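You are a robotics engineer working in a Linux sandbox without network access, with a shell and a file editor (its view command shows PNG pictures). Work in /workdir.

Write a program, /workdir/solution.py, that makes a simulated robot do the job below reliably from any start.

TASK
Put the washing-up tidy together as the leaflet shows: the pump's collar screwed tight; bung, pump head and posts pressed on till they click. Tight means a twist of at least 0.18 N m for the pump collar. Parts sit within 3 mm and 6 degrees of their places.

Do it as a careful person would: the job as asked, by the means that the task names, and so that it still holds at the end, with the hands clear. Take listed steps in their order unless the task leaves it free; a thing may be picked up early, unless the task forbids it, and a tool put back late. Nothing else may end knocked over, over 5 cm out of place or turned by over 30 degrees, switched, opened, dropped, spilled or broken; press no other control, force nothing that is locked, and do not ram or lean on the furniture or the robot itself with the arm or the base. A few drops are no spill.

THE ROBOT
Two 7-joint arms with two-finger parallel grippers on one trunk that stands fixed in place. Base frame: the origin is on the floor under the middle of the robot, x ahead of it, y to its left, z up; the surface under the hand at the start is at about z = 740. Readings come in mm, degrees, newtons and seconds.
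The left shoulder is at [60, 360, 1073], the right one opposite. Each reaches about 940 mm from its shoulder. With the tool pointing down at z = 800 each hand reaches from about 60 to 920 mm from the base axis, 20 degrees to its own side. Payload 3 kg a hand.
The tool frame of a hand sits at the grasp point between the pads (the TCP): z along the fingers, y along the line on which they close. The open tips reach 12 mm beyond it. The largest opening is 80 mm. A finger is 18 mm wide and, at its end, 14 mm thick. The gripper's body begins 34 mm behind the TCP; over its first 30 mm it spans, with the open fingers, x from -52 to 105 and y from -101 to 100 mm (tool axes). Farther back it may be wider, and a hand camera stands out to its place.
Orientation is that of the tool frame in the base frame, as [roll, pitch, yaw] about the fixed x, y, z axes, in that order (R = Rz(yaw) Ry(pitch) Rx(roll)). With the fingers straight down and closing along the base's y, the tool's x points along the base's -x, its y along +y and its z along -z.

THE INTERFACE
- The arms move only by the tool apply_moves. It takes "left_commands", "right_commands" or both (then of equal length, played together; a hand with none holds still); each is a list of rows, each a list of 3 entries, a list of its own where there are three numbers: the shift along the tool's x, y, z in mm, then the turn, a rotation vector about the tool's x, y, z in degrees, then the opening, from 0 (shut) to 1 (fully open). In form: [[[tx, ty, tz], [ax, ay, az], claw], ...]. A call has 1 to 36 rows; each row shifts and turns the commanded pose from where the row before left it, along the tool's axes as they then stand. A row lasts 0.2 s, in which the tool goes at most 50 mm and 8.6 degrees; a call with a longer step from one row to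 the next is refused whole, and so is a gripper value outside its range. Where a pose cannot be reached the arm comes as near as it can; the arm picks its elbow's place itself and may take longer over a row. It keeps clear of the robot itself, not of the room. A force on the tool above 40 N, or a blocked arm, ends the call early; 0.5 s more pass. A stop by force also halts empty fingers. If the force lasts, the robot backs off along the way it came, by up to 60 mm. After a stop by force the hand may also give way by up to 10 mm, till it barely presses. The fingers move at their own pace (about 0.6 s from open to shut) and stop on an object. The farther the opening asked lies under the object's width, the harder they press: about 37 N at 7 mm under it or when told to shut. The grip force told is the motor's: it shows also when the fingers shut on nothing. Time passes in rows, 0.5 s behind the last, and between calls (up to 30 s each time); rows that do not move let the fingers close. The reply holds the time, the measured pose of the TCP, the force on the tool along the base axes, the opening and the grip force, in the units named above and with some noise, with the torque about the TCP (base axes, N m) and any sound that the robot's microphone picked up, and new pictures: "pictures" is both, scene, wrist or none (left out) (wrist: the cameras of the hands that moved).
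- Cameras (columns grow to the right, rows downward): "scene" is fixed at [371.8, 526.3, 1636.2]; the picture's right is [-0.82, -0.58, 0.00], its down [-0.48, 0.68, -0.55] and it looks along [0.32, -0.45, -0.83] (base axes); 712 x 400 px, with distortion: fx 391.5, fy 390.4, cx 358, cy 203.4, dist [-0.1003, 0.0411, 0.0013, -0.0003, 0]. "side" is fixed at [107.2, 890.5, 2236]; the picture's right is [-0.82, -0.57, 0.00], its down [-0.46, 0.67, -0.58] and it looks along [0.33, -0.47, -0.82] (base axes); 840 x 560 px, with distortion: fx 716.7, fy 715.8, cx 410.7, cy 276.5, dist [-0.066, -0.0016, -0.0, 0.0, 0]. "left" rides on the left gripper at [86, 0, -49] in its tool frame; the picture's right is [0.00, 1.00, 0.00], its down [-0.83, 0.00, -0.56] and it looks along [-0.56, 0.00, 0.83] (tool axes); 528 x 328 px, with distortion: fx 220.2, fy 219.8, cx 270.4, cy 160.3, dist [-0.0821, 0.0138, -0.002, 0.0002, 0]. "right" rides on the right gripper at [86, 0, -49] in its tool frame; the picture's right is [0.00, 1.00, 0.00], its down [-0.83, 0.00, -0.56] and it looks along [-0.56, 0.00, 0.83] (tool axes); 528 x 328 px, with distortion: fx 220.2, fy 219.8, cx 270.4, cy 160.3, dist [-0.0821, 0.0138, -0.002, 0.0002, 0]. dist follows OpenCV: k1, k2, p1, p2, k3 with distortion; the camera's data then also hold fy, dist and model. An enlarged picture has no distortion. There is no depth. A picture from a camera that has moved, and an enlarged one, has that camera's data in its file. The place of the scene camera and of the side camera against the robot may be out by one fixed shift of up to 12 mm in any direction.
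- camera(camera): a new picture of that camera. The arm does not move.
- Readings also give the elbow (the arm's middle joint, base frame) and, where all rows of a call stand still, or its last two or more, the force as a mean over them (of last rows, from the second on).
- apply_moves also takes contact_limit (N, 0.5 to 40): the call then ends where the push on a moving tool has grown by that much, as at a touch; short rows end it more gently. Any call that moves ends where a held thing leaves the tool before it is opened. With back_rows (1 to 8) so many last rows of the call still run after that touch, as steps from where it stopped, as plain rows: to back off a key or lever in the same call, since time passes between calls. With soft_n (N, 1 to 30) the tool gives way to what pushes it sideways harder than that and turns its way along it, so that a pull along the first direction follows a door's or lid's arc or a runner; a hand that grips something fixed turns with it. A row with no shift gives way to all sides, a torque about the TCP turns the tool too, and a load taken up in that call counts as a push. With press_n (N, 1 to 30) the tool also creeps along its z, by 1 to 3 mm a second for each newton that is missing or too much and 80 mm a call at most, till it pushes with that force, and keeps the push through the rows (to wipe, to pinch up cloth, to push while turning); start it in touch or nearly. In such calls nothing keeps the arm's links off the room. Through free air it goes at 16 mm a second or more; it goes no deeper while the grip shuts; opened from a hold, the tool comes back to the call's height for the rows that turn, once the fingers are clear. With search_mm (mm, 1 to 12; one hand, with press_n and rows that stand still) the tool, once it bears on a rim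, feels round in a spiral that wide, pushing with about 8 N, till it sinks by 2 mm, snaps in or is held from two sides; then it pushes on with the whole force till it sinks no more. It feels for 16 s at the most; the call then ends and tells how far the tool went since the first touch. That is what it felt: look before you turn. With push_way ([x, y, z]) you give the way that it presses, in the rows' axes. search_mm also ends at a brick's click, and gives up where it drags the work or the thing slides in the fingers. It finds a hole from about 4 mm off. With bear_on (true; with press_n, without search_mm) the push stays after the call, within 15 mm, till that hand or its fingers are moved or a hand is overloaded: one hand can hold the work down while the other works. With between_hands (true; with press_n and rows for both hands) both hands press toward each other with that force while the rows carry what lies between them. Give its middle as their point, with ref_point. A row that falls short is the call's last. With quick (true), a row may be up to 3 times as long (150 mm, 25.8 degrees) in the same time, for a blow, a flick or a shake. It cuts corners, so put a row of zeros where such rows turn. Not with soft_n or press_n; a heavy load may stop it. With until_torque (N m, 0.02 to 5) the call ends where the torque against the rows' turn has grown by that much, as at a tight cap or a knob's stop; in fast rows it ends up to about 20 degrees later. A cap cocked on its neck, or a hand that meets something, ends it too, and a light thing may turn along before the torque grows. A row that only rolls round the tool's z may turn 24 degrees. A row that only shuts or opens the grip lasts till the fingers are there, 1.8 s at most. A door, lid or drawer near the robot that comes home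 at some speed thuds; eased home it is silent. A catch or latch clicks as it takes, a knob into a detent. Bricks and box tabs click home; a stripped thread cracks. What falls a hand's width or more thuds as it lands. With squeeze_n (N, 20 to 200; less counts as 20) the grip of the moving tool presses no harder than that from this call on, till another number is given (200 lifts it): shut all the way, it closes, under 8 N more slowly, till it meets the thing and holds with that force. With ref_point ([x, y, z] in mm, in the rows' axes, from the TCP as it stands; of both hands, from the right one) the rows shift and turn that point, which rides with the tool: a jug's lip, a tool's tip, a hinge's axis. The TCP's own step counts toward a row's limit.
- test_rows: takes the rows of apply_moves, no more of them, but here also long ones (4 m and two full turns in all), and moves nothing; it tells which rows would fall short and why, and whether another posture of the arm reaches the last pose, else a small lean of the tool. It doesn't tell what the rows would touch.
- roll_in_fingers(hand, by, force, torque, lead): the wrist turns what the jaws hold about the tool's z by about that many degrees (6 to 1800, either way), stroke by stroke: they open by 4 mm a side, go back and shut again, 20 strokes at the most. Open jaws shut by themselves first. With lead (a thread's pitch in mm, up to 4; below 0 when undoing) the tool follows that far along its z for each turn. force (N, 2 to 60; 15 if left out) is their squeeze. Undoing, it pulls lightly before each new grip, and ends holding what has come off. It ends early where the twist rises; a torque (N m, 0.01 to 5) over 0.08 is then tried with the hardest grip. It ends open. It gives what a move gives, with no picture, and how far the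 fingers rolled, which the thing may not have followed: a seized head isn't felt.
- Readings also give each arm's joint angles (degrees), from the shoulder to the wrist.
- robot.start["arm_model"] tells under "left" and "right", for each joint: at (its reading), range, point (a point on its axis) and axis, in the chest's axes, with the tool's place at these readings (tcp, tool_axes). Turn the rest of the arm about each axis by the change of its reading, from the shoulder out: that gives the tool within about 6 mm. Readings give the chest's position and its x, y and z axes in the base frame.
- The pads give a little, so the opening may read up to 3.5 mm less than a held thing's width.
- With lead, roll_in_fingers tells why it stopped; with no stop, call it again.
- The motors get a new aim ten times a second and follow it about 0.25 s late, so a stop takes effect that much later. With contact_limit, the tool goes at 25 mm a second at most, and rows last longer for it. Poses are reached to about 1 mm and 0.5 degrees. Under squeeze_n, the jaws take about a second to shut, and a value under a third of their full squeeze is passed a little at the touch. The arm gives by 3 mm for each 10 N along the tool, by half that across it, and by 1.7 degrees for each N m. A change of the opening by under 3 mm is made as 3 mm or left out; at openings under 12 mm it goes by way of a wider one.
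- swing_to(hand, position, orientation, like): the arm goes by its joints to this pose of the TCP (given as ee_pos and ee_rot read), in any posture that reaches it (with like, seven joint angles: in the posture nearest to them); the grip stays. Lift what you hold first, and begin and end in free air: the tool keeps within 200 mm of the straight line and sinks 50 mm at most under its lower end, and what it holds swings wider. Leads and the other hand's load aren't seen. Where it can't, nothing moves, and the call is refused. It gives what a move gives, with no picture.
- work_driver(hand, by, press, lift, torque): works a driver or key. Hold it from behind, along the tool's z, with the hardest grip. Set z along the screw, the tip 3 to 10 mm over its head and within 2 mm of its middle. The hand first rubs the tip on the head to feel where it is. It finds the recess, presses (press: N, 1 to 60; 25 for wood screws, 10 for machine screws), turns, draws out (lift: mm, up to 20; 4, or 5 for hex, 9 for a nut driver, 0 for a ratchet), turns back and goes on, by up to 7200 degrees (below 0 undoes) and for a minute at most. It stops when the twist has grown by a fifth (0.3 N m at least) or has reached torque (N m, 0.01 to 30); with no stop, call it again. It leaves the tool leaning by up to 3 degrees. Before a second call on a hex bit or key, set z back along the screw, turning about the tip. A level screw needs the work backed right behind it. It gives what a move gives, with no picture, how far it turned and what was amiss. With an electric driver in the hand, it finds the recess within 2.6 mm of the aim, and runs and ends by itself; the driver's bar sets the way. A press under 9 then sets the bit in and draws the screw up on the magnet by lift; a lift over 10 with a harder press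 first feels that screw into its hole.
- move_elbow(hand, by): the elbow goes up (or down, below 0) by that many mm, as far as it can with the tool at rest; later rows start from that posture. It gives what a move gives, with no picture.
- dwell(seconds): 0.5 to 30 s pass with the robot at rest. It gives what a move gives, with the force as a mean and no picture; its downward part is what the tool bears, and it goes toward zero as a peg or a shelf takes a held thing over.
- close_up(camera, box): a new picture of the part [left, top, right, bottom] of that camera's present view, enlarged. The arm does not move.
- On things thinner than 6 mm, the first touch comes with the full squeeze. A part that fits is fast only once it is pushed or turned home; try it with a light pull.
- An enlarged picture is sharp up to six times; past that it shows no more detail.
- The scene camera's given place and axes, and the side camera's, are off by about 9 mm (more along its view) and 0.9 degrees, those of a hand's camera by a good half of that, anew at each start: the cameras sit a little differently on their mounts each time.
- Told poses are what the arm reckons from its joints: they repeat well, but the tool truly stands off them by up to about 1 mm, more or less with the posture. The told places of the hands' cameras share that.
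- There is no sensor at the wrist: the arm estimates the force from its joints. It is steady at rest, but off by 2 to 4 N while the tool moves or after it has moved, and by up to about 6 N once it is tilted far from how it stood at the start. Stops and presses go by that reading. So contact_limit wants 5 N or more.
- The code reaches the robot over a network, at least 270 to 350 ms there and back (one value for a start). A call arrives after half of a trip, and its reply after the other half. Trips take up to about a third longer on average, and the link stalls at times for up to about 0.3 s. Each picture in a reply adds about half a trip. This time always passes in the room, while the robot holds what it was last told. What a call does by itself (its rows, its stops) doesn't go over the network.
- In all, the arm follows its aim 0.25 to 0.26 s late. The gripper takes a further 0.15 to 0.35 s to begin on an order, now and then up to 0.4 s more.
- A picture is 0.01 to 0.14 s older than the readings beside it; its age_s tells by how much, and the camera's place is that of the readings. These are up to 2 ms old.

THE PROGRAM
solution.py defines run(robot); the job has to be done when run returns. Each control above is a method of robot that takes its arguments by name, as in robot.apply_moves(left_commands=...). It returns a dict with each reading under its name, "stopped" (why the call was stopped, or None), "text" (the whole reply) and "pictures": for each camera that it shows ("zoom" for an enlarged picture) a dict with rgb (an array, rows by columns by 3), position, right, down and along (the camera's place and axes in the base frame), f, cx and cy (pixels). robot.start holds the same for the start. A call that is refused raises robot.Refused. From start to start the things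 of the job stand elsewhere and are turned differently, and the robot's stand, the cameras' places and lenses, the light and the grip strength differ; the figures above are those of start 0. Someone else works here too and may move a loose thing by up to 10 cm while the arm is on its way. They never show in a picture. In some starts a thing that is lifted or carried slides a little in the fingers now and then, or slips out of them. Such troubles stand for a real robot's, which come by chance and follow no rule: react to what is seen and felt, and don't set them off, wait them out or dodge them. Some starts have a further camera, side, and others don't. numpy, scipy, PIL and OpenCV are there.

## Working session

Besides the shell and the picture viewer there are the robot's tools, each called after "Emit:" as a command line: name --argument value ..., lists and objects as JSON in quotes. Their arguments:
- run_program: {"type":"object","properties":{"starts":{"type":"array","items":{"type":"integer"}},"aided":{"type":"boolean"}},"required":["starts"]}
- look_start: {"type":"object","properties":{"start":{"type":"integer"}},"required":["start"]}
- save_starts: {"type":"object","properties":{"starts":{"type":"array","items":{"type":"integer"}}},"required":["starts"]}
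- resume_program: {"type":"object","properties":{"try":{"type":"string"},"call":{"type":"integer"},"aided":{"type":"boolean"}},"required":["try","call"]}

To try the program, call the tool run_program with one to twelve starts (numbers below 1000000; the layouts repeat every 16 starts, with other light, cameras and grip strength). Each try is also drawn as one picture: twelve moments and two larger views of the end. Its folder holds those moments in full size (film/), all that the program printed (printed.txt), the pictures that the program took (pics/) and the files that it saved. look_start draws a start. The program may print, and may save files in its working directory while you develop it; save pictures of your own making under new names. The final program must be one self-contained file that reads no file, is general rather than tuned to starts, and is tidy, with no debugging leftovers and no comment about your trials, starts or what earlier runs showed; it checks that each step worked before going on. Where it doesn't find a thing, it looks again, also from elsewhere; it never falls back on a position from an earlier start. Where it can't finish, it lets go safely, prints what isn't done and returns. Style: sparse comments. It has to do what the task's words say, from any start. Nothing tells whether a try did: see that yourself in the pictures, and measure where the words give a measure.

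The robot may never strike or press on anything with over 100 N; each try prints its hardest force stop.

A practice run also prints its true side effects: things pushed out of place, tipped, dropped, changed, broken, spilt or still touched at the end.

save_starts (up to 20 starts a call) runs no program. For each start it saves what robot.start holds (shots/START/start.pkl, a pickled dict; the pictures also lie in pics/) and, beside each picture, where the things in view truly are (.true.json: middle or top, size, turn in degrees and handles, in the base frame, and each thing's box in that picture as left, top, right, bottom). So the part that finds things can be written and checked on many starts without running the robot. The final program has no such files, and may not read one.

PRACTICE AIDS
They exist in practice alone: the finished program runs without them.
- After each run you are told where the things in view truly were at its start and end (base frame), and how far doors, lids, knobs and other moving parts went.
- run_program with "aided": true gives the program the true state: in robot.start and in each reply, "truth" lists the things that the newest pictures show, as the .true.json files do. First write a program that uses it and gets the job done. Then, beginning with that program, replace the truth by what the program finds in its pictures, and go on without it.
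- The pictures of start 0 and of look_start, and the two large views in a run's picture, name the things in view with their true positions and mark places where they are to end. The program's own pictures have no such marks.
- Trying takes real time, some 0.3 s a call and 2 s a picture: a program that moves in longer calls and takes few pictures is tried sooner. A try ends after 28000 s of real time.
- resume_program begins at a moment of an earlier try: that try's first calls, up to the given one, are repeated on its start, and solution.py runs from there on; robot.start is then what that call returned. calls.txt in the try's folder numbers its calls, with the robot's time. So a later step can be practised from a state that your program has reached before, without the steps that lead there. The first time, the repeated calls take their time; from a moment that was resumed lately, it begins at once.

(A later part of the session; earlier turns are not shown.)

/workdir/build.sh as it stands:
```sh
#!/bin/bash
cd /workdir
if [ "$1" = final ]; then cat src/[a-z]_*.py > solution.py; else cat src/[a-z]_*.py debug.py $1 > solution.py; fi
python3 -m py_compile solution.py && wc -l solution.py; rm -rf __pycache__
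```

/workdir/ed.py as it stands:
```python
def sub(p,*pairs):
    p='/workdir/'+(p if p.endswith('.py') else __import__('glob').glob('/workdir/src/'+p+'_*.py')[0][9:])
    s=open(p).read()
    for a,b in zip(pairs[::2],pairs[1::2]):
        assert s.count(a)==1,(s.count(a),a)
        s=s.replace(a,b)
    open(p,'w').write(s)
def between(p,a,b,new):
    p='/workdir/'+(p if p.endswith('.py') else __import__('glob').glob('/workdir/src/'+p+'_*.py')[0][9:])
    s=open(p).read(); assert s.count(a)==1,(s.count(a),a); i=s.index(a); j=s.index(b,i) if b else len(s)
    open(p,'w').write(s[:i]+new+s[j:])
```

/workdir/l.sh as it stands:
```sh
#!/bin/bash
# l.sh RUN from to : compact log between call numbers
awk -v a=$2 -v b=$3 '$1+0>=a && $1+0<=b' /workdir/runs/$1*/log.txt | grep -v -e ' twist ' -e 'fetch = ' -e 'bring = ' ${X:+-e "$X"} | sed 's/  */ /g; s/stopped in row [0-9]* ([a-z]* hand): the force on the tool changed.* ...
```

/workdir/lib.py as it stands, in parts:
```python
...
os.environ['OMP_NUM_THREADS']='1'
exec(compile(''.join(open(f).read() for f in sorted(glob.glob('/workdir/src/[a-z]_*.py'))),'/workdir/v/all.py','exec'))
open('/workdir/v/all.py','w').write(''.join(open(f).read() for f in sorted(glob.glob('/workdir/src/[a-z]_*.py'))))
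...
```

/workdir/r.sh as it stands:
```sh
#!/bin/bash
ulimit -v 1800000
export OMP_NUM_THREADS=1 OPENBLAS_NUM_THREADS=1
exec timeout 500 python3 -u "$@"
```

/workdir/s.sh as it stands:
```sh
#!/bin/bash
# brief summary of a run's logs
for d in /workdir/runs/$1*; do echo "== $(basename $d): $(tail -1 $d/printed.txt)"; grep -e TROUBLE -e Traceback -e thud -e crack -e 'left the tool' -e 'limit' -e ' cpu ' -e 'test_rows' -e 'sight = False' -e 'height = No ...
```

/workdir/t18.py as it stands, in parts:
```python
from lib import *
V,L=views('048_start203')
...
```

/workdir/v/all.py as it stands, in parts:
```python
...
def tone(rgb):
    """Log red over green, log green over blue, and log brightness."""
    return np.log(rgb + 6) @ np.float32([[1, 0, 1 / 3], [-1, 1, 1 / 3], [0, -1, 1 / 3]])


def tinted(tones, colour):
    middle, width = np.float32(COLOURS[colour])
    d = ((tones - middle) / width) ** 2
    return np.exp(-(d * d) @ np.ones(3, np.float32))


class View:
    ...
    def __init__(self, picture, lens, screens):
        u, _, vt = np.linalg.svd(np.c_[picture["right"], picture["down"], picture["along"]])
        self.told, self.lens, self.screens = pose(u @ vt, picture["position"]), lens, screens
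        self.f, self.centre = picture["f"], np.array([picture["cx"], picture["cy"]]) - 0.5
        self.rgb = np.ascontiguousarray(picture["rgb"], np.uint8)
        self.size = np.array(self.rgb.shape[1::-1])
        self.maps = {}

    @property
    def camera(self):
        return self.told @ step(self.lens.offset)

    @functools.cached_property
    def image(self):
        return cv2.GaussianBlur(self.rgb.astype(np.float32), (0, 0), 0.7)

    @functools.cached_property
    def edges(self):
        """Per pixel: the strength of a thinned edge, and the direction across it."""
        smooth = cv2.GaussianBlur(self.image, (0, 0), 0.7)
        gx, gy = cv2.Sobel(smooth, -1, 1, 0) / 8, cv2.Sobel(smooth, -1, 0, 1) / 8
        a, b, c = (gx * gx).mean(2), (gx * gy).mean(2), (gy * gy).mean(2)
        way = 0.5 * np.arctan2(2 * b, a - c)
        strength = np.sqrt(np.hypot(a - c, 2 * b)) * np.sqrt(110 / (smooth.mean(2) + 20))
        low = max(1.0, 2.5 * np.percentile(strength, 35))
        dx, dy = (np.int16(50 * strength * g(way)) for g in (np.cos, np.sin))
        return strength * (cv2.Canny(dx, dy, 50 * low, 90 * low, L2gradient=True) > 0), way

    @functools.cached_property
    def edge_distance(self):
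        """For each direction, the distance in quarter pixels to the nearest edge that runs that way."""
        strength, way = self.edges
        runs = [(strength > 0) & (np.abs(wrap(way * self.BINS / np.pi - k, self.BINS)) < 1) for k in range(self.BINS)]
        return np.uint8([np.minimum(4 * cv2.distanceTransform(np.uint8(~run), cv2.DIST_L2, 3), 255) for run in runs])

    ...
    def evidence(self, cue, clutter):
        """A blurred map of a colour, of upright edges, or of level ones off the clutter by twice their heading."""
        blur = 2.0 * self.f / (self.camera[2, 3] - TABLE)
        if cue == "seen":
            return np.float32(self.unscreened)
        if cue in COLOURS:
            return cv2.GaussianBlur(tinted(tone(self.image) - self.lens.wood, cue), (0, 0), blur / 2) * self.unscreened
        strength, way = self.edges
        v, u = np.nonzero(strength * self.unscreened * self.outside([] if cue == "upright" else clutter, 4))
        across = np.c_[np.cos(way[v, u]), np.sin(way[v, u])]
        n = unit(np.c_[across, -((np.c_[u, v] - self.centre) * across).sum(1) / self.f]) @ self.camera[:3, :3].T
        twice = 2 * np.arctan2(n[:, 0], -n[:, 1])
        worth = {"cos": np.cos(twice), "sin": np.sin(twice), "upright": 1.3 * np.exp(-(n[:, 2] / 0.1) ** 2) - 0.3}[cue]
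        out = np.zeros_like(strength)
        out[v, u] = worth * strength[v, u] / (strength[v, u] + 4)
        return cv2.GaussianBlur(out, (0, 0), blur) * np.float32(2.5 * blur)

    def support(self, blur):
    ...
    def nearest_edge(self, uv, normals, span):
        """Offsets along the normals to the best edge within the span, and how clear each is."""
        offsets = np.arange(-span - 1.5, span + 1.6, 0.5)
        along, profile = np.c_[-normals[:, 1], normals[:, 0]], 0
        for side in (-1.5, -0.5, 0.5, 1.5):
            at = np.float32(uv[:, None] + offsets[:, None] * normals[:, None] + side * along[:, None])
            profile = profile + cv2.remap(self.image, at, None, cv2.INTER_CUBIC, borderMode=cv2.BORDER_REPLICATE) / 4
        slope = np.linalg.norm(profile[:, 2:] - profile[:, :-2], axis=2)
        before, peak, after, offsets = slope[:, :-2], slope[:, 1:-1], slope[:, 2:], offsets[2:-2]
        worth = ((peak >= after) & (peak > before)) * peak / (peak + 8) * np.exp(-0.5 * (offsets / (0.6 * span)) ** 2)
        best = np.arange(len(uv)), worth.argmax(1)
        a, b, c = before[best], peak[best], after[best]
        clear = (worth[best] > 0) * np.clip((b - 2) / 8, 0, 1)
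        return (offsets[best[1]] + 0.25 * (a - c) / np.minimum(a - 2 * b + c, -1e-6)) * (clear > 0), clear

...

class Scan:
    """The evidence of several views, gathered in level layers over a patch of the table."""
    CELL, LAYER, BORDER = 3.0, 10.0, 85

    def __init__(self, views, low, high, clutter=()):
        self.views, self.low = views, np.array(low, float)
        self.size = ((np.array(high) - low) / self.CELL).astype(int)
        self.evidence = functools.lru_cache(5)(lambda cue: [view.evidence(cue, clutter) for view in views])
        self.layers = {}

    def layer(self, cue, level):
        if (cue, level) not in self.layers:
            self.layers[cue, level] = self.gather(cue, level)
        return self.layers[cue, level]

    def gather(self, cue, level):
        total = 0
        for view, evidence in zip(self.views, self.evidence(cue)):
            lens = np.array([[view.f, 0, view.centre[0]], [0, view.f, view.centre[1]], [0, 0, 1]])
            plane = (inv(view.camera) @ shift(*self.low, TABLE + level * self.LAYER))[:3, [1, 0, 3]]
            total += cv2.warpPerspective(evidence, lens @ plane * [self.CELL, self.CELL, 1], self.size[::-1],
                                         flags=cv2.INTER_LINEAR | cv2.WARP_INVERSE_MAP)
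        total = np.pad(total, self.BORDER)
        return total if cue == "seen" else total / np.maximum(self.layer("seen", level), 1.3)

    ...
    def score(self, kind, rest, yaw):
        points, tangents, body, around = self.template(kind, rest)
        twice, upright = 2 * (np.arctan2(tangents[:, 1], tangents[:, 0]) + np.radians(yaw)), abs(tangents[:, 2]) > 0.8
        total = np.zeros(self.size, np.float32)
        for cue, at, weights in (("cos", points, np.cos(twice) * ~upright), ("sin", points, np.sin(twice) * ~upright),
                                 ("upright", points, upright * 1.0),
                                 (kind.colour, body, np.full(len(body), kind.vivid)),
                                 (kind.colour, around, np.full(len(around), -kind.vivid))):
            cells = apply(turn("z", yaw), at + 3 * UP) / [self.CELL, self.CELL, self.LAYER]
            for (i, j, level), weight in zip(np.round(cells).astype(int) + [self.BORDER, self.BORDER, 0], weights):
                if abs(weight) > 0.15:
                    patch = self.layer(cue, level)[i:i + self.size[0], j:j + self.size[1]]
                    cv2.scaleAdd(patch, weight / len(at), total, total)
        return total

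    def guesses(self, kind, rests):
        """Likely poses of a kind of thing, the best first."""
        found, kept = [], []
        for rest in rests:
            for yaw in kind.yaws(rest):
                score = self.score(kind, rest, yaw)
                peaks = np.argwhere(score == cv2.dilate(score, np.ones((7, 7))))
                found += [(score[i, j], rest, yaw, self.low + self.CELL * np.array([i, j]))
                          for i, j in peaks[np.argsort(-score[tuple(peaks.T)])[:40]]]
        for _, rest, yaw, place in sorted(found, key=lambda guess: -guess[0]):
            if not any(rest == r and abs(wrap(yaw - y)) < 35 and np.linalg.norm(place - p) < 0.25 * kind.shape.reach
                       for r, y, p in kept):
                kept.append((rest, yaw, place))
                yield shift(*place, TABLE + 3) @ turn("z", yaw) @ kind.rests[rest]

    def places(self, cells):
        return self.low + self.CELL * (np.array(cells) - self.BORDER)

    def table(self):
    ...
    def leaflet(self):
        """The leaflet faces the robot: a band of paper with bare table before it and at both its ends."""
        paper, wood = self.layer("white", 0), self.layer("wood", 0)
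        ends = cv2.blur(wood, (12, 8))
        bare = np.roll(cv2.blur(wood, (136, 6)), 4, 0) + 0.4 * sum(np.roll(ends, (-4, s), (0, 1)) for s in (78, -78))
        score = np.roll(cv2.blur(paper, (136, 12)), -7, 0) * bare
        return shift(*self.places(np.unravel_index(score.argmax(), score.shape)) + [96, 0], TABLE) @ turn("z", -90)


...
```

```bash
cd /workdir && rm -rf src_2 && cp -r src src_2 && grep -n "BORDER\|\.image\|\.edges\b\|self.layer(" src/*.py | grep -v "shape.edges\|solid.edges" && cat > e5.py <<'E'
from ed import *
sub('c', '''    @functools.cached_property
    def image(self):
''', '''    @property
    def image(self):
''', '''        return strength * (cv2.Canny(dx, dy, 50 * low, 90 * low, L2gradient=True) > 0), way
''', '''        return np.float16([strength * (cv2.Canny(dx, dy, 50 * low, 90 * low, L2gradient=True) > 0), way])
''', '''        strength, way = self.edges
        runs =''', '''        strength, way = np.float32(self.edges)
        runs =''', '''        strength, way = self.edges
        v, u =''', '''        strength, way = np.float32(self.edges)
        v, u =''', '''            return np.float32(self.unscreened)
''', '''            return self.unscreened
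''', '''            return cv2.GaussianBlur(tinted(tone(self.image) - self.lens.wood, cue), (0, 0), blur / 2) * self.unscreened
''', '''            tints = tinted(tone(self.image) - self.lens.wood, cue)
            return np.float16(cv2.GaussianBlur(tints, (0, 0), blur / 2) * self.unscreened)
''', '''        return cv2.GaussianBlur(out, (0, 0), blur) * np.float32(2.5 * blur)
''', '''        return np.float16(cv2.GaussianBlur(out, (0, 0), blur) * 2.5 * blur)
''', '''        along, profile = np.c_[-normals[:, 1], normals[:, 0]], 0
''', '''        along, image, profile = np.c_[-normals[:, 1], normals[:, 0]], self.image, 0
''', '''cv2.remap(self.image, at''', '''cv2.remap(image, at''')
sub('d', '''    CELL, LAYER, BORDER = 3.0, 10.0, 85
''', '''    CELL, LAYER = 3.0, 10.0
''', '''            total += cv2.warpPerspective(evidence, lens @ plane * [self.CELL, self.CELL, 1], self.size[::-1],
                                         flags=cv2.INTER_LINEAR | cv2.WARP_INVERSE_MAP)
        total = np.pad(total, self.BORDER)
''', '''            total += cv2.warpPerspective(np.float32(evidence), lens @ plane * [self.CELL, self.CELL, 1],
                                         self.size[::-1], flags=cv2.INTER_LINEAR | cv2.WARP_INVERSE_MAP)
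''', '''            for (i, j, level), weight in zip(np.round(cells).astype(int) + [self.BORDER, self.BORDER, 0], weights):
                if abs(weight) > 0.15:
                    patch = self.layer(cue, level)[i:i + self.size[0], j:j + self.size[1]]
                    cv2.scaleAdd(patch, weight / len(at), total, total)
''', '''            for (i, j, level), weight in zip(np.round(cells).astype(int).tolist(), weights):
                if abs(weight) > 0.15:
                    patch = total[overlap(-i), overlap(-j)]
                    cv2.scaleAdd(self.layer(cue, level)[overlap(i), overlap(j)], weight / len(at), patch, patch)
''', '''class Scan:
''', '''def overlap(offset):
    """The part of an array's axis that is left when it is shifted back by an offset."""
    return slice(offset, None) if offset >= 0 else slice(offset)


class Scan:
''', '''    def places(self, cells):
        return self.low + self.CELL * (np.array(cells) - self.BORDER)
''', '''    def places(self, cells):
        return self.low + self.CELL * np.array(cells)
''', '''found += [(score[i, j], rest, yaw, self.low + self.CELL * np.array([i, j]))''', '''found += [(score[i, j], rest, yaw, self.places([i, j]))''',
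'''        paper, wood = self.layer("white", 0), self.layer("wood", 0)
''', '''        paper, wood = (np.pad(self.layer(cue, 0), 85) for cue in ("white", "wood"))
''', '''        score = np.roll(cv2.blur(paper, (136, 12)), -7, 0) * bare
''', '''        score = (np.roll(cv2.blur(paper, (136, 12)), -7, 0) * bare)[85:-85, 85:-85]
''')
E
python3 e5.py && ./r.sh mem.py 049_start107
```

```text
src/c_vision.py:48:        smooth = cv2.GaussianBlur(self.image, (0, 0), 0.7)
src/c_vision.py:60:        strength, way = self.edges
src/c_vision.py:82:            return cv2.GaussianBlur(tinted(tone(self.image) - self.lens.wood, cue), (0, 0), blur / 2) * self.unscreened
src/c_vision.py:83:        strength, way = self.edges
src/c_vision.py:145:            profile = profile + cv2.remap(self.image, at, None, cv2.INTER_CUBIC, borderMode=cv2.BORDER_REPLICATE) / 4
src/d_find.py:11:        tones.append(tone(view.image[v, u]))
src/d_find.py:22:    CELL, LAYER, BORDER = 3.0, 10.0, 85
src/d_find.py:42:        total = np.pad(total, self.BORDER)
src/d_find.py:43:        return total if cue == "seen" else total / np.maximum(self.layer("seen", level), 1.3)
src/d_find.py:69:            for (i, j, level), weight in zip(np.round(cells).astype(int) + [self.BORDER, self.BORDER, 0], weights):
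src/d_find.py:71:                    patch = self.layer(cue, level)[i:i + self.size[0], j:j + self.size[1]]
src/d_find.py:91:        return self.low + self.CELL * (np.array(cells) - self.BORDER)
src/d_find.py:95:        wood = cv2.morphologyEx(np.uint8(self.layer("wood", 0) > 0.35), cv2.MORPH_OPEN, np.ones((9, 9)))
src/d_find.py:100:        paper, wood = self.layer("white", 0), self.layer("wood", 0)
src/d_find.py:129:        tints.extend(tinted(tone(view.image[v, u]) - view.lens.wood, kind.colour))
import (93, 93)
base (240, 297)
pump tray (322, 322) 32 32
rail tray (330, 330) 33 34
flask (330, 330) 35 34
cup (330, 330) 49 36
divider (330, 330) 51 36
divider (330, 330) 51 36
tube (330, 330) 64 36
collar (330, 330) 68 36
head (330, 330) 72 36
bung (330, 330) 75 36
post (352, 351) 93 37
post (352, 351) 93 37
bar (356, 356) 95 37
049_start107 cpu 50 (316, 356)
   base 0.6 leaflet 25.2 pump tray 1.5 rail tray 1.9 flask 1.6 cup 1.1 divider 2.0 divider 2.8 tube 0.4 collar 1.2 head 0.6 bung 1.0 post 0.9 post 2.1 bar 1.4
```

```bash
cd /workdir && cat > e5.py <<'E'
from ed import *
sub('c', '''    @property
    def image(self):
''', '''    @property
    @functools.lru_cache(6)
    def image(self):
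''')
E
python3 e5.py && sed 's#/workdir/src/#/workdir/src_2/#g; s#v/all.py#v/all2.py#g' lib.py > lib_old.py && sed 's/from lib /from lib_old /' mem.py > mem_old.py && R="043_start64 043_start67 043_start69 043_start70 049_start92 049_start94 049_start88" && (./r.sh mem.py $R > o_new.txt 2>&1 & ./r.sh mem_old.py $R > o_old.txt 2>&1; wait); grep -v "^base" o_new.txt; echo; grep -v "^base" o_old.txt
```

```text
import (93, 93)
043_start64 cpu 40 (385, 385)
   base 0.3 leaflet 24.6 pump tray 1.0 rail tray 1.0 flask 0.3 cup 0.4 divider 0.6 divider 1.3 tube 1.3 collar 0.9 head 1.0 bung 1.5 post 0.6 post 0.3 bar 0.4
043_start67 cpu 40 (388, 387)
   base 0.7 leaflet 25.2 pump tray 1.7 rail tray 3.2 flask 2.4 cup 1.4 divider 1.0 divider 0.4 tube 0.9 collar 1.4 head 0.7 bung 0.3 post 1.1 post 1.7 bar 0.5
043_start69 cpu 41 (397, 397)
   base 0.6 leaflet 26.0 pump tray 2.6 rail tray 1.2 flask 1.7 cup 0.4 divider 1.0 divider 0.8 tube 1.7 collar 1.1 head 0.9 bung 0.9 post 0.8 post 1.0 bar 0.7
043_start70 cpu 43 (402, 416)
   base 0.2 leaflet 25.0 pump tray 1.8 rail tray 0.4 flask 1.9 cup 1.5 divider 1.7 divider 1.1 tube 1.3 collar 2.1 head 1.5 bung 2.2 post 2.0 post 1.7 bar 0.4
049_start92 cpu 37 (364, 416)
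   base 0.5 leaflet 24.4 pump tray 0.8 rail tray 0.8 flask 0.9 cup 0.8 divider 0.7 divider 0.7 tube 0.1 collar 1.0 head 0.4 bung 1.2 post 1.0 post 0.3 bar 1.1
049_start94 cpu 45 (415, 417)
   base 0.4 leaflet 24.1 pump tray 2.1 rail tray 3.2 flask 0.2 cup 0.7 divider 3.6 divider 3.4 tube 1.1 collar 1.1 head 0.7 bung 1.4 post 2.7 post 0.5 bar 4.2
Traceback (most recent call last):
  File "/workdir/mem.py", line 6, in <module>
    f=open(glob.glob(f'/workdir/runs/{run}*')[0]+'/views.pkl','rb'); ds=[pickle.load(f) for _ in range(31)]
                                                                         ~~~~~~~~~~~^^^
EOFError: Ran out of input

import (92, 92)
043_start64 cpu 39 (468, 540)
   base 0.3 leaflet 24.6 pump tray 1.0 rail tray 1.0 flask 0.3 cup 0.4 divider 0.6 divider 1.3 tube 1.3 collar 0.9 head 1.0 bung 1.5 post 0.6 post 0.3 bar 0.4
043_start67 cpu 38 (495, 540)
   base 0.7 leaflet 25.2 pump tray 1.7 rail tray 3.2 flask 2.4 cup 1.4 divider 1.0 divider 0.4 tube 0.9 collar 1.4 head 0.7 bung 0.3 post 1.1 post 1.7 bar 0.5
043_start69 cpu 37 (458, 555)
   base 0.6 leaflet 26.0 pump tray 2.6 rail tray 1.2 flask 1.7 cup 0.4 divider 1.0 divider 0.8 tube 1.7 collar 1.1 head 0.9 bung 0.9 post 0.8 post 1.0 bar 0.7
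043_start70 cpu 41 (489, 567)
   base 0.2 leaflet 25.0 pump tray 1.8 rail tray 0.4 flask 1.9 cup 1.5 divider 1.6 divider 1.1 tube 1.3 collar 2.1 head 1.5 bung 2.2 post 2.0 post 1.7 bar 0.4
049_start92 cpu 35 (486, 567)
   base 0.5 leaflet 24.4 pump tray 0.8 rail tray 0.8 flask 0.9 cup 0.8 divider 0.7 divider 0.7 tube 0.1 collar 1.0 head 0.4 bung 1.2 post 1.0 post 0.3 bar 1.1
049_start94 cpu 41 (484, 572)
   base 0.4 leaflet 24.1 pump tray 2.1 rail tray 3.2 flask 0.2 cup 0.7 divider 3.6 divider 3.4 tube 1.1 collar 1.1 head 0.7 bung 1.4 post 2.7 post 0.5 bar 4.2
Traceback (most recent call last):
  File "/workdir/mem_old.py", line 6, in <module>
    f=open(glob.glob(f'/workdir/runs/{run}*')[0]+'/views.pkl','rb'); ds=[pickle.load(f) for _ in range(31)]
                                                                         ~~~~~~~~~~~^^^
EOFError: Ran out of input
```

```bash
cd /workdir && for s in 107 92 94; do echo == $s; awk '/fit_part 5/,/fit_part 7/' runs/049_start$s/log.txt | grep -e search -e "pick div" -e "apply 7" -e "apply 11" -e "height" -e "sight = .* divider" -e "inspect" -e TROUBLE | sed 's/  */ /g; s/stopped in row.*/TOUCH/' | cut -c1-170; done; ./s.sh 049_start107;  ./s.sh 049_start92; ./s.sh 049_start94; ./s.sh 047; ./s.sh 048 150 8
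```

```text
== 107
 337 722 pick divider<691.2 -161.9 745.0 t0.0 y-78.8> Move(7.0 right w62 <691.2 -161.9 800.0 t20.0 y-78.8> -> <485.3 86.8 753.0 t0.0 y-104.8>)
 342 738 sight = True divider<693.6 -161.9 745.0 t0.0 y-78.3> truth-est [ 0.4 -0.1 0.6] tilt 0 dyaw -0.7 
 354 763 inspect = v70 divider<484.5 86.8 800.5 t0.2 y-104.5> held [-0.7 0.2 -1.3 0. 0.1 0. ] m 0.85 truth-est [-0.5 -0.7 2.1] tilt 0 dyaw -0.5 
 361 776 ~ apply 7 [485. 87.7 827.4] F [0.0, -0.5, 2.0] T 0.06 w 61.6 
 362 778 ~ apply 11 [485.2 87.6 808.5] F [-1.6, 0.2, 5.3] T 0.1 w 61.6 
 365 783 height = -0.31 divider<485.5 88.1 752.7 t0.4 y-105.6> m 0.86 truth-est [-0.6 -0.9 0.9] tilt 0 dyaw -0.4 
 365 783 pick divider<707.1 -240.4 745.0 t0.0 y101.3> Move(26.3 right w12 <689.5 -243.9 804.0 t30.0 y-168.7> -> <472.5 39.6 753.0 t0.0 y-105.1>)
 371 799 sight = True divider<709.2 -240.2 745.0 t0.0 y101.4> truth-est [-0.2 -0.8 0.6] tilt 0 dyaw -0.4 
 384 828 inspect = v74 divider<472.9 40.3 801.5 t0.2 y-105.6> held [-0.2 -0.1 -0.2 0. 0. -0.4] m 0.81 truth-est [ 0.2 -0.3 1.1] tilt 1 dyaw 0.6 
 391 841 ~ apply 7 [490. 34.2 829.8] F [-1.4, 0.0, -2.6] T -0.15 w 11.4 
 392 843 ~ apply 11 [490.1 34.3 812.2] F [0.3, -0.1, -1.4] T 0.0 w 11.4 TOUCH
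 395 847 height = 0.40 divider<472.5 39.2 753.4 t0.6 y-105.3> m 0.82 truth-est [ 0.2 -0.5 0.2] tilt 0 dyaw 0.3 
== 92
 313 697 pick divider<664.7 -121.3 745.0 t0.0 y85.2> Move(6.3 left w62 <664.7 -121.3 800.0 t20.0 y85.2> -> <576.0 112.3 753.0 t0.0 y-179.9>)
 316 707 sight = True divider<664.2 -122.5 745.0 t0.0 y85.2> truth-est [0.8 0.5 0.6] tilt 0 dyaw -0.2 
 328 734 inspect = v67 divider<577.0 112.1 800.1 t0.3 y-179.8> held [-0.8 -0.1 -0.7 -0. 0.2 -0. ] m 0.82 truth-est [-0.9 0. 1.5] tilt 0 dyaw 0.8 
 335 747 ~ apply 7 [575.7 112.4 826.7] F [1.5, 0.9, 0.7] T 0.06 w 61.4 
 336 749 ~ apply 11 [575.8 111.8 807.6] F [-0.5, -0.3, -0.2] T 0.11 w 61.4 TOUCH
 339 753 height = 0.24 divider<575.9 112.4 753.2 t1.2 y-179.4> m 0.74 truth-est [-0.5 -0.1 0.4] tilt 0 dyaw -0.6 
 339 753 pick divider<658.1 -201.3 745.0 t0.0 y85.6> Move(17.9 right w62 <658.9 -190.9 801.0 t39.0 y-94.4> -> <525.9 112.7 753.0 t0.0 y179.8>)
 344 768 sight = True divider<658.4 -201.8 745.0 t0.0 y85.4> truth-est [-0.4 -0.2 0.6] tilt 0 dyaw -0.4 
 357 797 inspect = v70 divider<526.4 112.9 800.2 t0.1 y179.4> held [-0.3 -0.1 -0.4 -0.1 -0.1 -0.1] m 0.93 truth-est [-0.4 0. 0.4] tilt 0 dyaw 0.6 
 364 809 ~ apply 7 [515.7 112.7 828.3] F [-0.5, 1.9, 0.9] T -0.11 w 61.4 
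 365 812 ~ apply 11 [515.7 113. 809.5] F [-0.5, 1.5, 0.8] T 0.01 w 61.4 TOUCH
 368 816 height = -0.34 divider<526.5 112.5 752.7 t1.3 y179.9> m 1.00 truth-est [-0.9 0.3 0.9] tilt 2 dyaw 0.1 
== 94
 334 708 pick divider<611.6 -298.6 745.0 t0.0 y-78.1> Move(8.0 right w62 <611.6 -298.6 800.0 t20.0 y-78.1> -> <504.4 -29.8 753.0 t0.0 y-0.5>)
 339 725 sight = True divider<607.1 -302.2 745.0 t0.0 y-78.3> truth-est [1.9 1.2 0.6] tilt 0 dyaw 0.3 
 351 750 inspect = v72 divider<499.5 -30.5 797.4 t1.9 y-0.1> held [-4.1 -0.6 -3.2 -0.1 1.8 0.2] m 0.81 truth-est [2.5 0.5 4.2] tilt 0 dyaw 0.1 
 358 762 ~ apply 7 [505.9 -30.7 829.2] F [-1.0, 1.1, 1.2] T 0.05 w 61.5 
 359 765 ~ apply 11 [505.2 -30.9 807.9] F [-2.2, -0.1, 3.9] T 0.01 w 61.5 
 366 781 height = -1.16 divider<503.3 -31.3 751.8 t1.6 y-1.2> m 0.83 truth-est [ 0.6 -0.6 1.8] tilt 3 dyaw 0.2 
 366 781 pick divider<627.5 -376.7 745.0 t0.0 y-77.3> Move(14.2 right w62 <625.2 -366.5 801.0 t39.0 y-77.3> -> <553.3 -32.1 753.0 t0.0 y179.3>)
 369 791 sight = True divider<623.3 -380.2 745.0 t0.0 y-78.3> truth-est [-0.3 0.2 0.6] tilt 0 dyaw 0.3 
 381 818 inspect = v76 divider<552.2 -32.2 798.6 t0.6 y179.5> held [ 0.4 0.4 -2.2 0.1 0.5 -0. ] m 0.70 truth-est [1.1 0.1 3. ] tilt 0 dyaw 0.5 
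 388 829 ~ apply 7 [565.4 -30.8 829.9] F [1.2, -0.5, 0.0] T -0.08 w 61.4 
 389 832 ~ apply 11 [565.5 -30.7 809.9] F [1.4, -0.2, 5.1] T 0.15 w 61.4 
 392 836 height = -1.41 divider<555.0 -30.9 751.6 t0.1 y179.1> m 0.90 truth-est [ 0. -0.1 2. ] tilt 0 dyaw -0.1 
== 049_start107: The tidy is assembled.
 514 1085 cpu 145
swings 0 pokes 11 picks 14
== 049_start92: The tidy is assembled.
 58 75 search = (0 None) rail tray 
 485 1068 cpu 140
swings 0 pokes 11 picks 13
== 049_start94: The tidy is assembled.
 58 80 search = (0 None) rail tray 
 61 86 sight = False base<622.6 -3.1 740.0 t0.0 y-0.3> truth-est [ 0.4 0.1 -0.5] tilt 0 dyaw 0.3 
 69 103 TROUBLE the base was not where it had been seen
 91 149 sight = False base<530.3 -19.5 740.1 t0.2 y-0.1> truth-est [-0.3 0.5 -0.6] tilt 0 dyaw 0.1 
 507 1061 cpu 149
swings 0 pokes 11 picks 13
== 047_start203: The tidy is assembled.
 123 221 TROUBLE the bung has to be taken another way
 202 389 TROUBLE the hand missed the flask
 528 1079 cpu 124
swings 0 pokes 14 picks 13
== 048_start203: The tidy is assembled.
 345 744 TROUBLE the divider slipped out of the fingers
 354 761 height = None divider<485.6 88.3 756.0 t0.0 y74.9> m 0.10 truth-est [ 4.4 -3.3 7.6] tilt 26 dyaw 0.1 
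 406 867 TROUBLE the divider slipped out of the fingers
 415 887 height = None divider<472.4 40.9 756.0 t0.0 y-105.2> m 0.07 truth-est [ 4.6 -1.9 8.6] tilt 55 dyaw -0.8 
 579 1190 cpu 138
swings 0 pokes 11 picks 15
== 048_start204: The tidy is assembled.
 58 77 search = (0 None) rail tray 
 58 77 search = (0 None) head [5s]
 295 617 TROUBLE the collar is not tight
 372 764 TROUBLE the divider slipped out of the fingers
 379 774 height = None divider<575.3 113.6 756.0 t0.0 y-0.3> m 0.30 truth-est [ 0.7 -7.6 7.6] tilt 25 dyaw -0.7 
 447 901 TROUBLE the divider slipped out of the fingers
 457 922 height = None divider<525.2 113.7 756.0 t0.0 y-0.5> m 0.11 truth-est [-0.2 0.3 7.6] tilt 28 dyaw 0.5 
 608 1204 cpu 148
swings 0 pokes 11 picks 15
== 048_start206: The tidy is assembled.
 58 73 search = (0 None) rail tray 
 338 684 TROUBLE the divider slipped out of the fingers
 348 707 height = None divider<504.1 -31.6 756.0 t0.0 y0.1> m 0.30 truth-est [ 1.9 -4.4 7.6] tilt 26 dyaw -0.1 
 399 812 TROUBLE the divider slipped out of the fingers
 408 827 height = None divider<554.3 -32.0 756.0 t0.0 y179.7> m 0.29 truth-est [ 0.7 -2. 7.6] tilt 27 dyaw 0.3 
 557 1096 cpu 139
swings 0 pokes 11 picks 15
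```

```bash
cd /workdir && ./l.sh 047_start203 186 235 190; ./l.sh 049_start94 58 95 150 | grep -v "^ *$" | tail -22
```

```text
186 363 refit flask 0.76/0.51 moved [ 0. -1.6 -0. -0. -0. 0.7]
186 363 sight = True flask<885.6 204.2 741.2 t0.0 y29.0> truth-est [ 1.4 -0.2 -2. ] tilt 0 dyaw -0.0 
188 369 ~ apply 9 [874.1 204.6 867.6] F [0.8, -1.2, 1.4] T 0.06 w 42.6 
193 375 ~ apply 9 [885.2 204. 841.6] F [0.1, -1.3, 2.1] T 0.08 w 42.6 
196 381 seek flask<885.6 204.2 741.2 t0.0 y29.0>
202 389 search = (1.18 <859.3 140.1 738.3 t0.0 y28.7>) flask [2s]
202 389 TROUBLE the hand missed the flask
202 389 fit_part 1
202 389 fetch flask
202 389 fitting = (Move(6.6 left w28 <859.3 140.1 838.8 t25.0 y178.7> -> <500.8 149.3 753.0 t0.0 y-104.9>) True) 
202 389 pick flask<859.3 140.1 738.3 t0.0 y28.7> Move(6.6 left w28 <859.3 140.1 838.8 t25.0 y178.7> -> <500.8 149.3 753.0 t0.0 y-104.9>)
205 396 refit flask 0.90/0.51 moved [-0.2 -0.1 0. -0. 0. 0.5]
205 396 sight = True flask<859.2 139.9 738.3 t0.0 y29.1> truth-est [-0.2 0.1 0.9] tilt 0 dyaw -0.1 
207 400 ~ apply 9 [847.1 139.8 864.3] F [-1.2, -1.2, 2.3] T 0.0 w 42.2 
212 407 ~ apply 9 [858.6 139.6 839.1] F [0.5, -0.4, 0.5] T -0.01 w 42.2 
214 411 pick = None w 27.4 j [ 13 56 4 71 -18 29 27] 
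214 411 insert left flask
214 411 bring left (<500.8 149.3 753.0 t0.0 y-104.9>) 46
217 418 inspect = v57 flask<500.9 149.3 799.1 t0.0 y-105.4> held [-0.2 0.7 0.2 0.2 -0.1 -0.4] m 0.86 truth-est [ 0.1 -0.3 0.2] tilt 0 dyaw -0.6 
217 418 refit base 0.77/0.80 moved [-0. -1.6 0. 0. 0. -0.1]
217 418 sight = True base<488.3 61.6 740.0 t0.0 y-105.0> truth-est [-0.3 0.4 -0.5] tilt 0 dyaw 0.0 
219 422 ~ apply 8 [499. 149.7 878.6] F [0.1, -0.3, 0.1] T -0.09 w 27.4 
221 426 ~ apply 11 [499.6 149.2 852.8] F [0.3, -0.2, 0.6] T -0.13 w 27.4 TOUCH
221 426 insert = True 
223 430 secure 1
224 430 height = -0.86 flask<499.8 149.5 752.1 t0.1 y-105.0> m 0.91 truth-est [-0.9 0.6 0.1] tilt 0 dyaw -0.0 
224 430 fit_part = True [2s]
224 430 fit_part 2
224 430 fetch tube
224 430 fitting = (Move(2.0 left w15 <825.1 401.3 849.0 t10.0 y-172.5> -> <500.0 149.4 767.0 t0.0 y-120.0>) True) 
224 430 pick tube<825.2 401.3 749.0 t0.0 y7.5> Move(2.0 left w15 <825.1 401.3 849.0 t10.0 y-172.5> -> <500.0 149.4 767.0 t0.0 y-120.0>)
227 439 refit tube 0.87/0.60 moved [-0.6 -1.5 -0. -0. -0. 0. ]
227 439 sight = True tube<824.7 399.8 749.0 t0.0 y7.5> truth-est [0.3 0.2 0. ] tilt 0 dyaw 7.5 
229 443 ~ apply 9 [819.7 398.2 877. ] F [0.0, -1.0, 1.0] T 0.02 w 29.3 
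234 450 ~ apply 9 [824.9 399.6 848.5] F [-1.1, -0.6, 2.3] T 0.06 w 29.3 
58 80 survey = None 
58 80 centre_base
58 80 pick base<622.6 -3.1 740.0 t0.0 y-0.3> Move(0.7 right w69 <647.5 -15.2 775.0 t10.0 y179.7> -> <530.0 -20.0 740.0 t0.0 y0.0>)
61 86 refit base 0.43/0.70 moved [-1.9 -1.5 0. 0. 0. -0. ]
61 86 sight = False base<622.6 -3.1 740.0 t0.0 y-0.3> truth-est [ 0.4 0.1 -0.5] tilt 0 dyaw 0.3 
61 86 seek base<622.6 -3.1 740.0 t0.0 y-0.3>
69 103 search = (1.10 <622.2 -2.1 740.0 t0.0 y-0.2>) base [3s]
69 103 TROUBLE the base was not where it had been seen
69 103 centre_base
69 103 pick base<622.2 -2.1 740.0 t0.0 y-0.2> Move(0.7 right w69 <647.2 -14.2 775.0 t10.0 y179.8> -> <530.0 -20.0 740.0 t0.0 y-0.0>)
74 116 refit base 0.45/0.70 moved [-1.5 -1.1 0. 0. 0. -0.6]
74 116 sight = True base<622.2 -2.1 740.0 t0.0 y-0.2> truth-est [ 0.8 -0.9 -0.5] tilt 0 dyaw 0.2 
76 122 ~ apply 9 [651.8 -14.2 803.2] F [1.2, -0.8, 0.4] T 0.16 w 80.0 
81 129 ~ apply 9 [647.4 -14.2 775.9] F [1.1, -0.6, 0.8] T 0.07 w 80.0 
83 134 pick = None w 69.1 j [20 49 11 85 -4 55 31] 
83 134 set_down right (<530.0 -20.0 740.0 t0.0 y0.0>)
83 134 bring right (<530.0 -20.0 740.0 t0.0 y0.0>) 32
86 138 inspect = v35 base<531.3 -21.4 763.8 t1.2 y0.3> held [ 1.1 -0.8 -8.3 0. -1.3 0.3] m 0.59 truth-est [0.1 0.4 8.7] tilt 0 dyaw -0.3 
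88 145 ~ apply 6.5 [554.7 -30.9 778.2] F [0.7, 0.1, -4.5] T 0.29 w 69.1 
91 149 refit base 0.44/0.65 moved [ 0.6 -0.5 -0.1 -0.1 0.2 0.3]
91 149 sight = False base<530.3 -19.5 740.1 t0.2 y-0.1> truth-est [-0.3 0.5 -0.6] tilt 0 dyaw 0.1 
91 149 seek base<530.3 -19.5 740.1 t0.2 y-0.1>
```

```bash
cd /workdir && ./build.sh final && wc -l solution.py && awk 'length>120' solution.py | wc -l && grep -n "#" solution.py | head -80 && grep -n "print(\|open(\|import " solution.py | head -60
```

```text
2192 solution.py
2192 solution.py
0
19:# ---------------------------------------------------------------- poses
98:# ---------------------------------------------------------------- solids
285:# ---------------------------------------------------------------- the kit and the hand
330:# Where the trays' holders keep the parts that cannot stand alone.
423:# How a divider can lodge tilted in a slot of the base: by one corner, with the other on a guide.
485:# ---------------------------------------------------------------- fitting shapes to pictures
487:# Middle and width of each colour's tone, relative to the table's.
708:            # Neighbouring points share their errors, and the shapes are true to about a quarter of a millimetre.
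781:# ---------------------------------------------------------------- finding things without a guess
999:                # A like thing nearby lends its edges to a guess before or behind it.
1059:# ---------------------------------------------------------------- moving an arm
1255:# ---------------------------------------------------------------- planning
1298:        # The route is a string drawn taut over these heights.
1476:        # A slanted hand cannot work from the cup's end when that end faces the robot.
1486:# ---------------------------------------------------------------- the job
1488:# A part's pose on the base, how far above it the part meets a rim, and whether it clicks.
1505:# Where a part feels for its seat; the jaws centre it along y, so it is more often off along x.
1526:    # ------------------------------------------------------------ getting about
1582:    # ------------------------------------------------------------ finding things
1689:    # ------------------------------------------------------------ taking and putting
1694:            # From this hold the camera sees a divider edge-on, which does not show its place along its width.
1722:            # The jaws turn a long thing square to themselves.
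1799:    # ------------------------------------------------------------ fitting a part
1845:            # A divider whose corner bears on a guide turns in the fingers under a firm push.
2:import collections
3:import contextlib
4:import copy
5:import functools
6:import itertools
8:import cv2
9:import numpy as np
10:from scipy.ndimage import maximum_filter1d
11:from scipy.optimize import least_squares
12:from scipy.spatial import ConvexHull, cKDTree
13:from scipy.spatial.transform import Rotation
2158:                print(f"Trying again: {trouble}")
2188:            print(f"Not done: {', '.join(undone)}." if undone else "The tidy is assembled.")
```

```bash
cd /workdir && cat build.sh && free -m && nproc && ls runs | tail -20 && df -h /workdir | tail -1
```

```text
#!/bin/bash
cd /workdir
if [ "$1" = final ]; then cat src/[a-z]_*.py > solution.py; else cat src/[a-z]_*.py debug.py $1 > solution.py; fi
python3 -m py_compile solution.py && wc -l solution.py; rm -rf __pycache__
               total        used        free      shared  buff/cache   available
Mem:            3984         366        3299          13         555        3618
Swap:              0           0           0
2
046_start204
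046_start205
046_start206
046_start207
046_start208
046_start209
047_start203
048_start203
048_start204
048_start206
049_start107
049_start82
049_start88
049_start89
049_start90
049_start91
049_start92
049_start93
049_start94
049_start95
/dev/vda        252G  7.0G   75G   9% /
```

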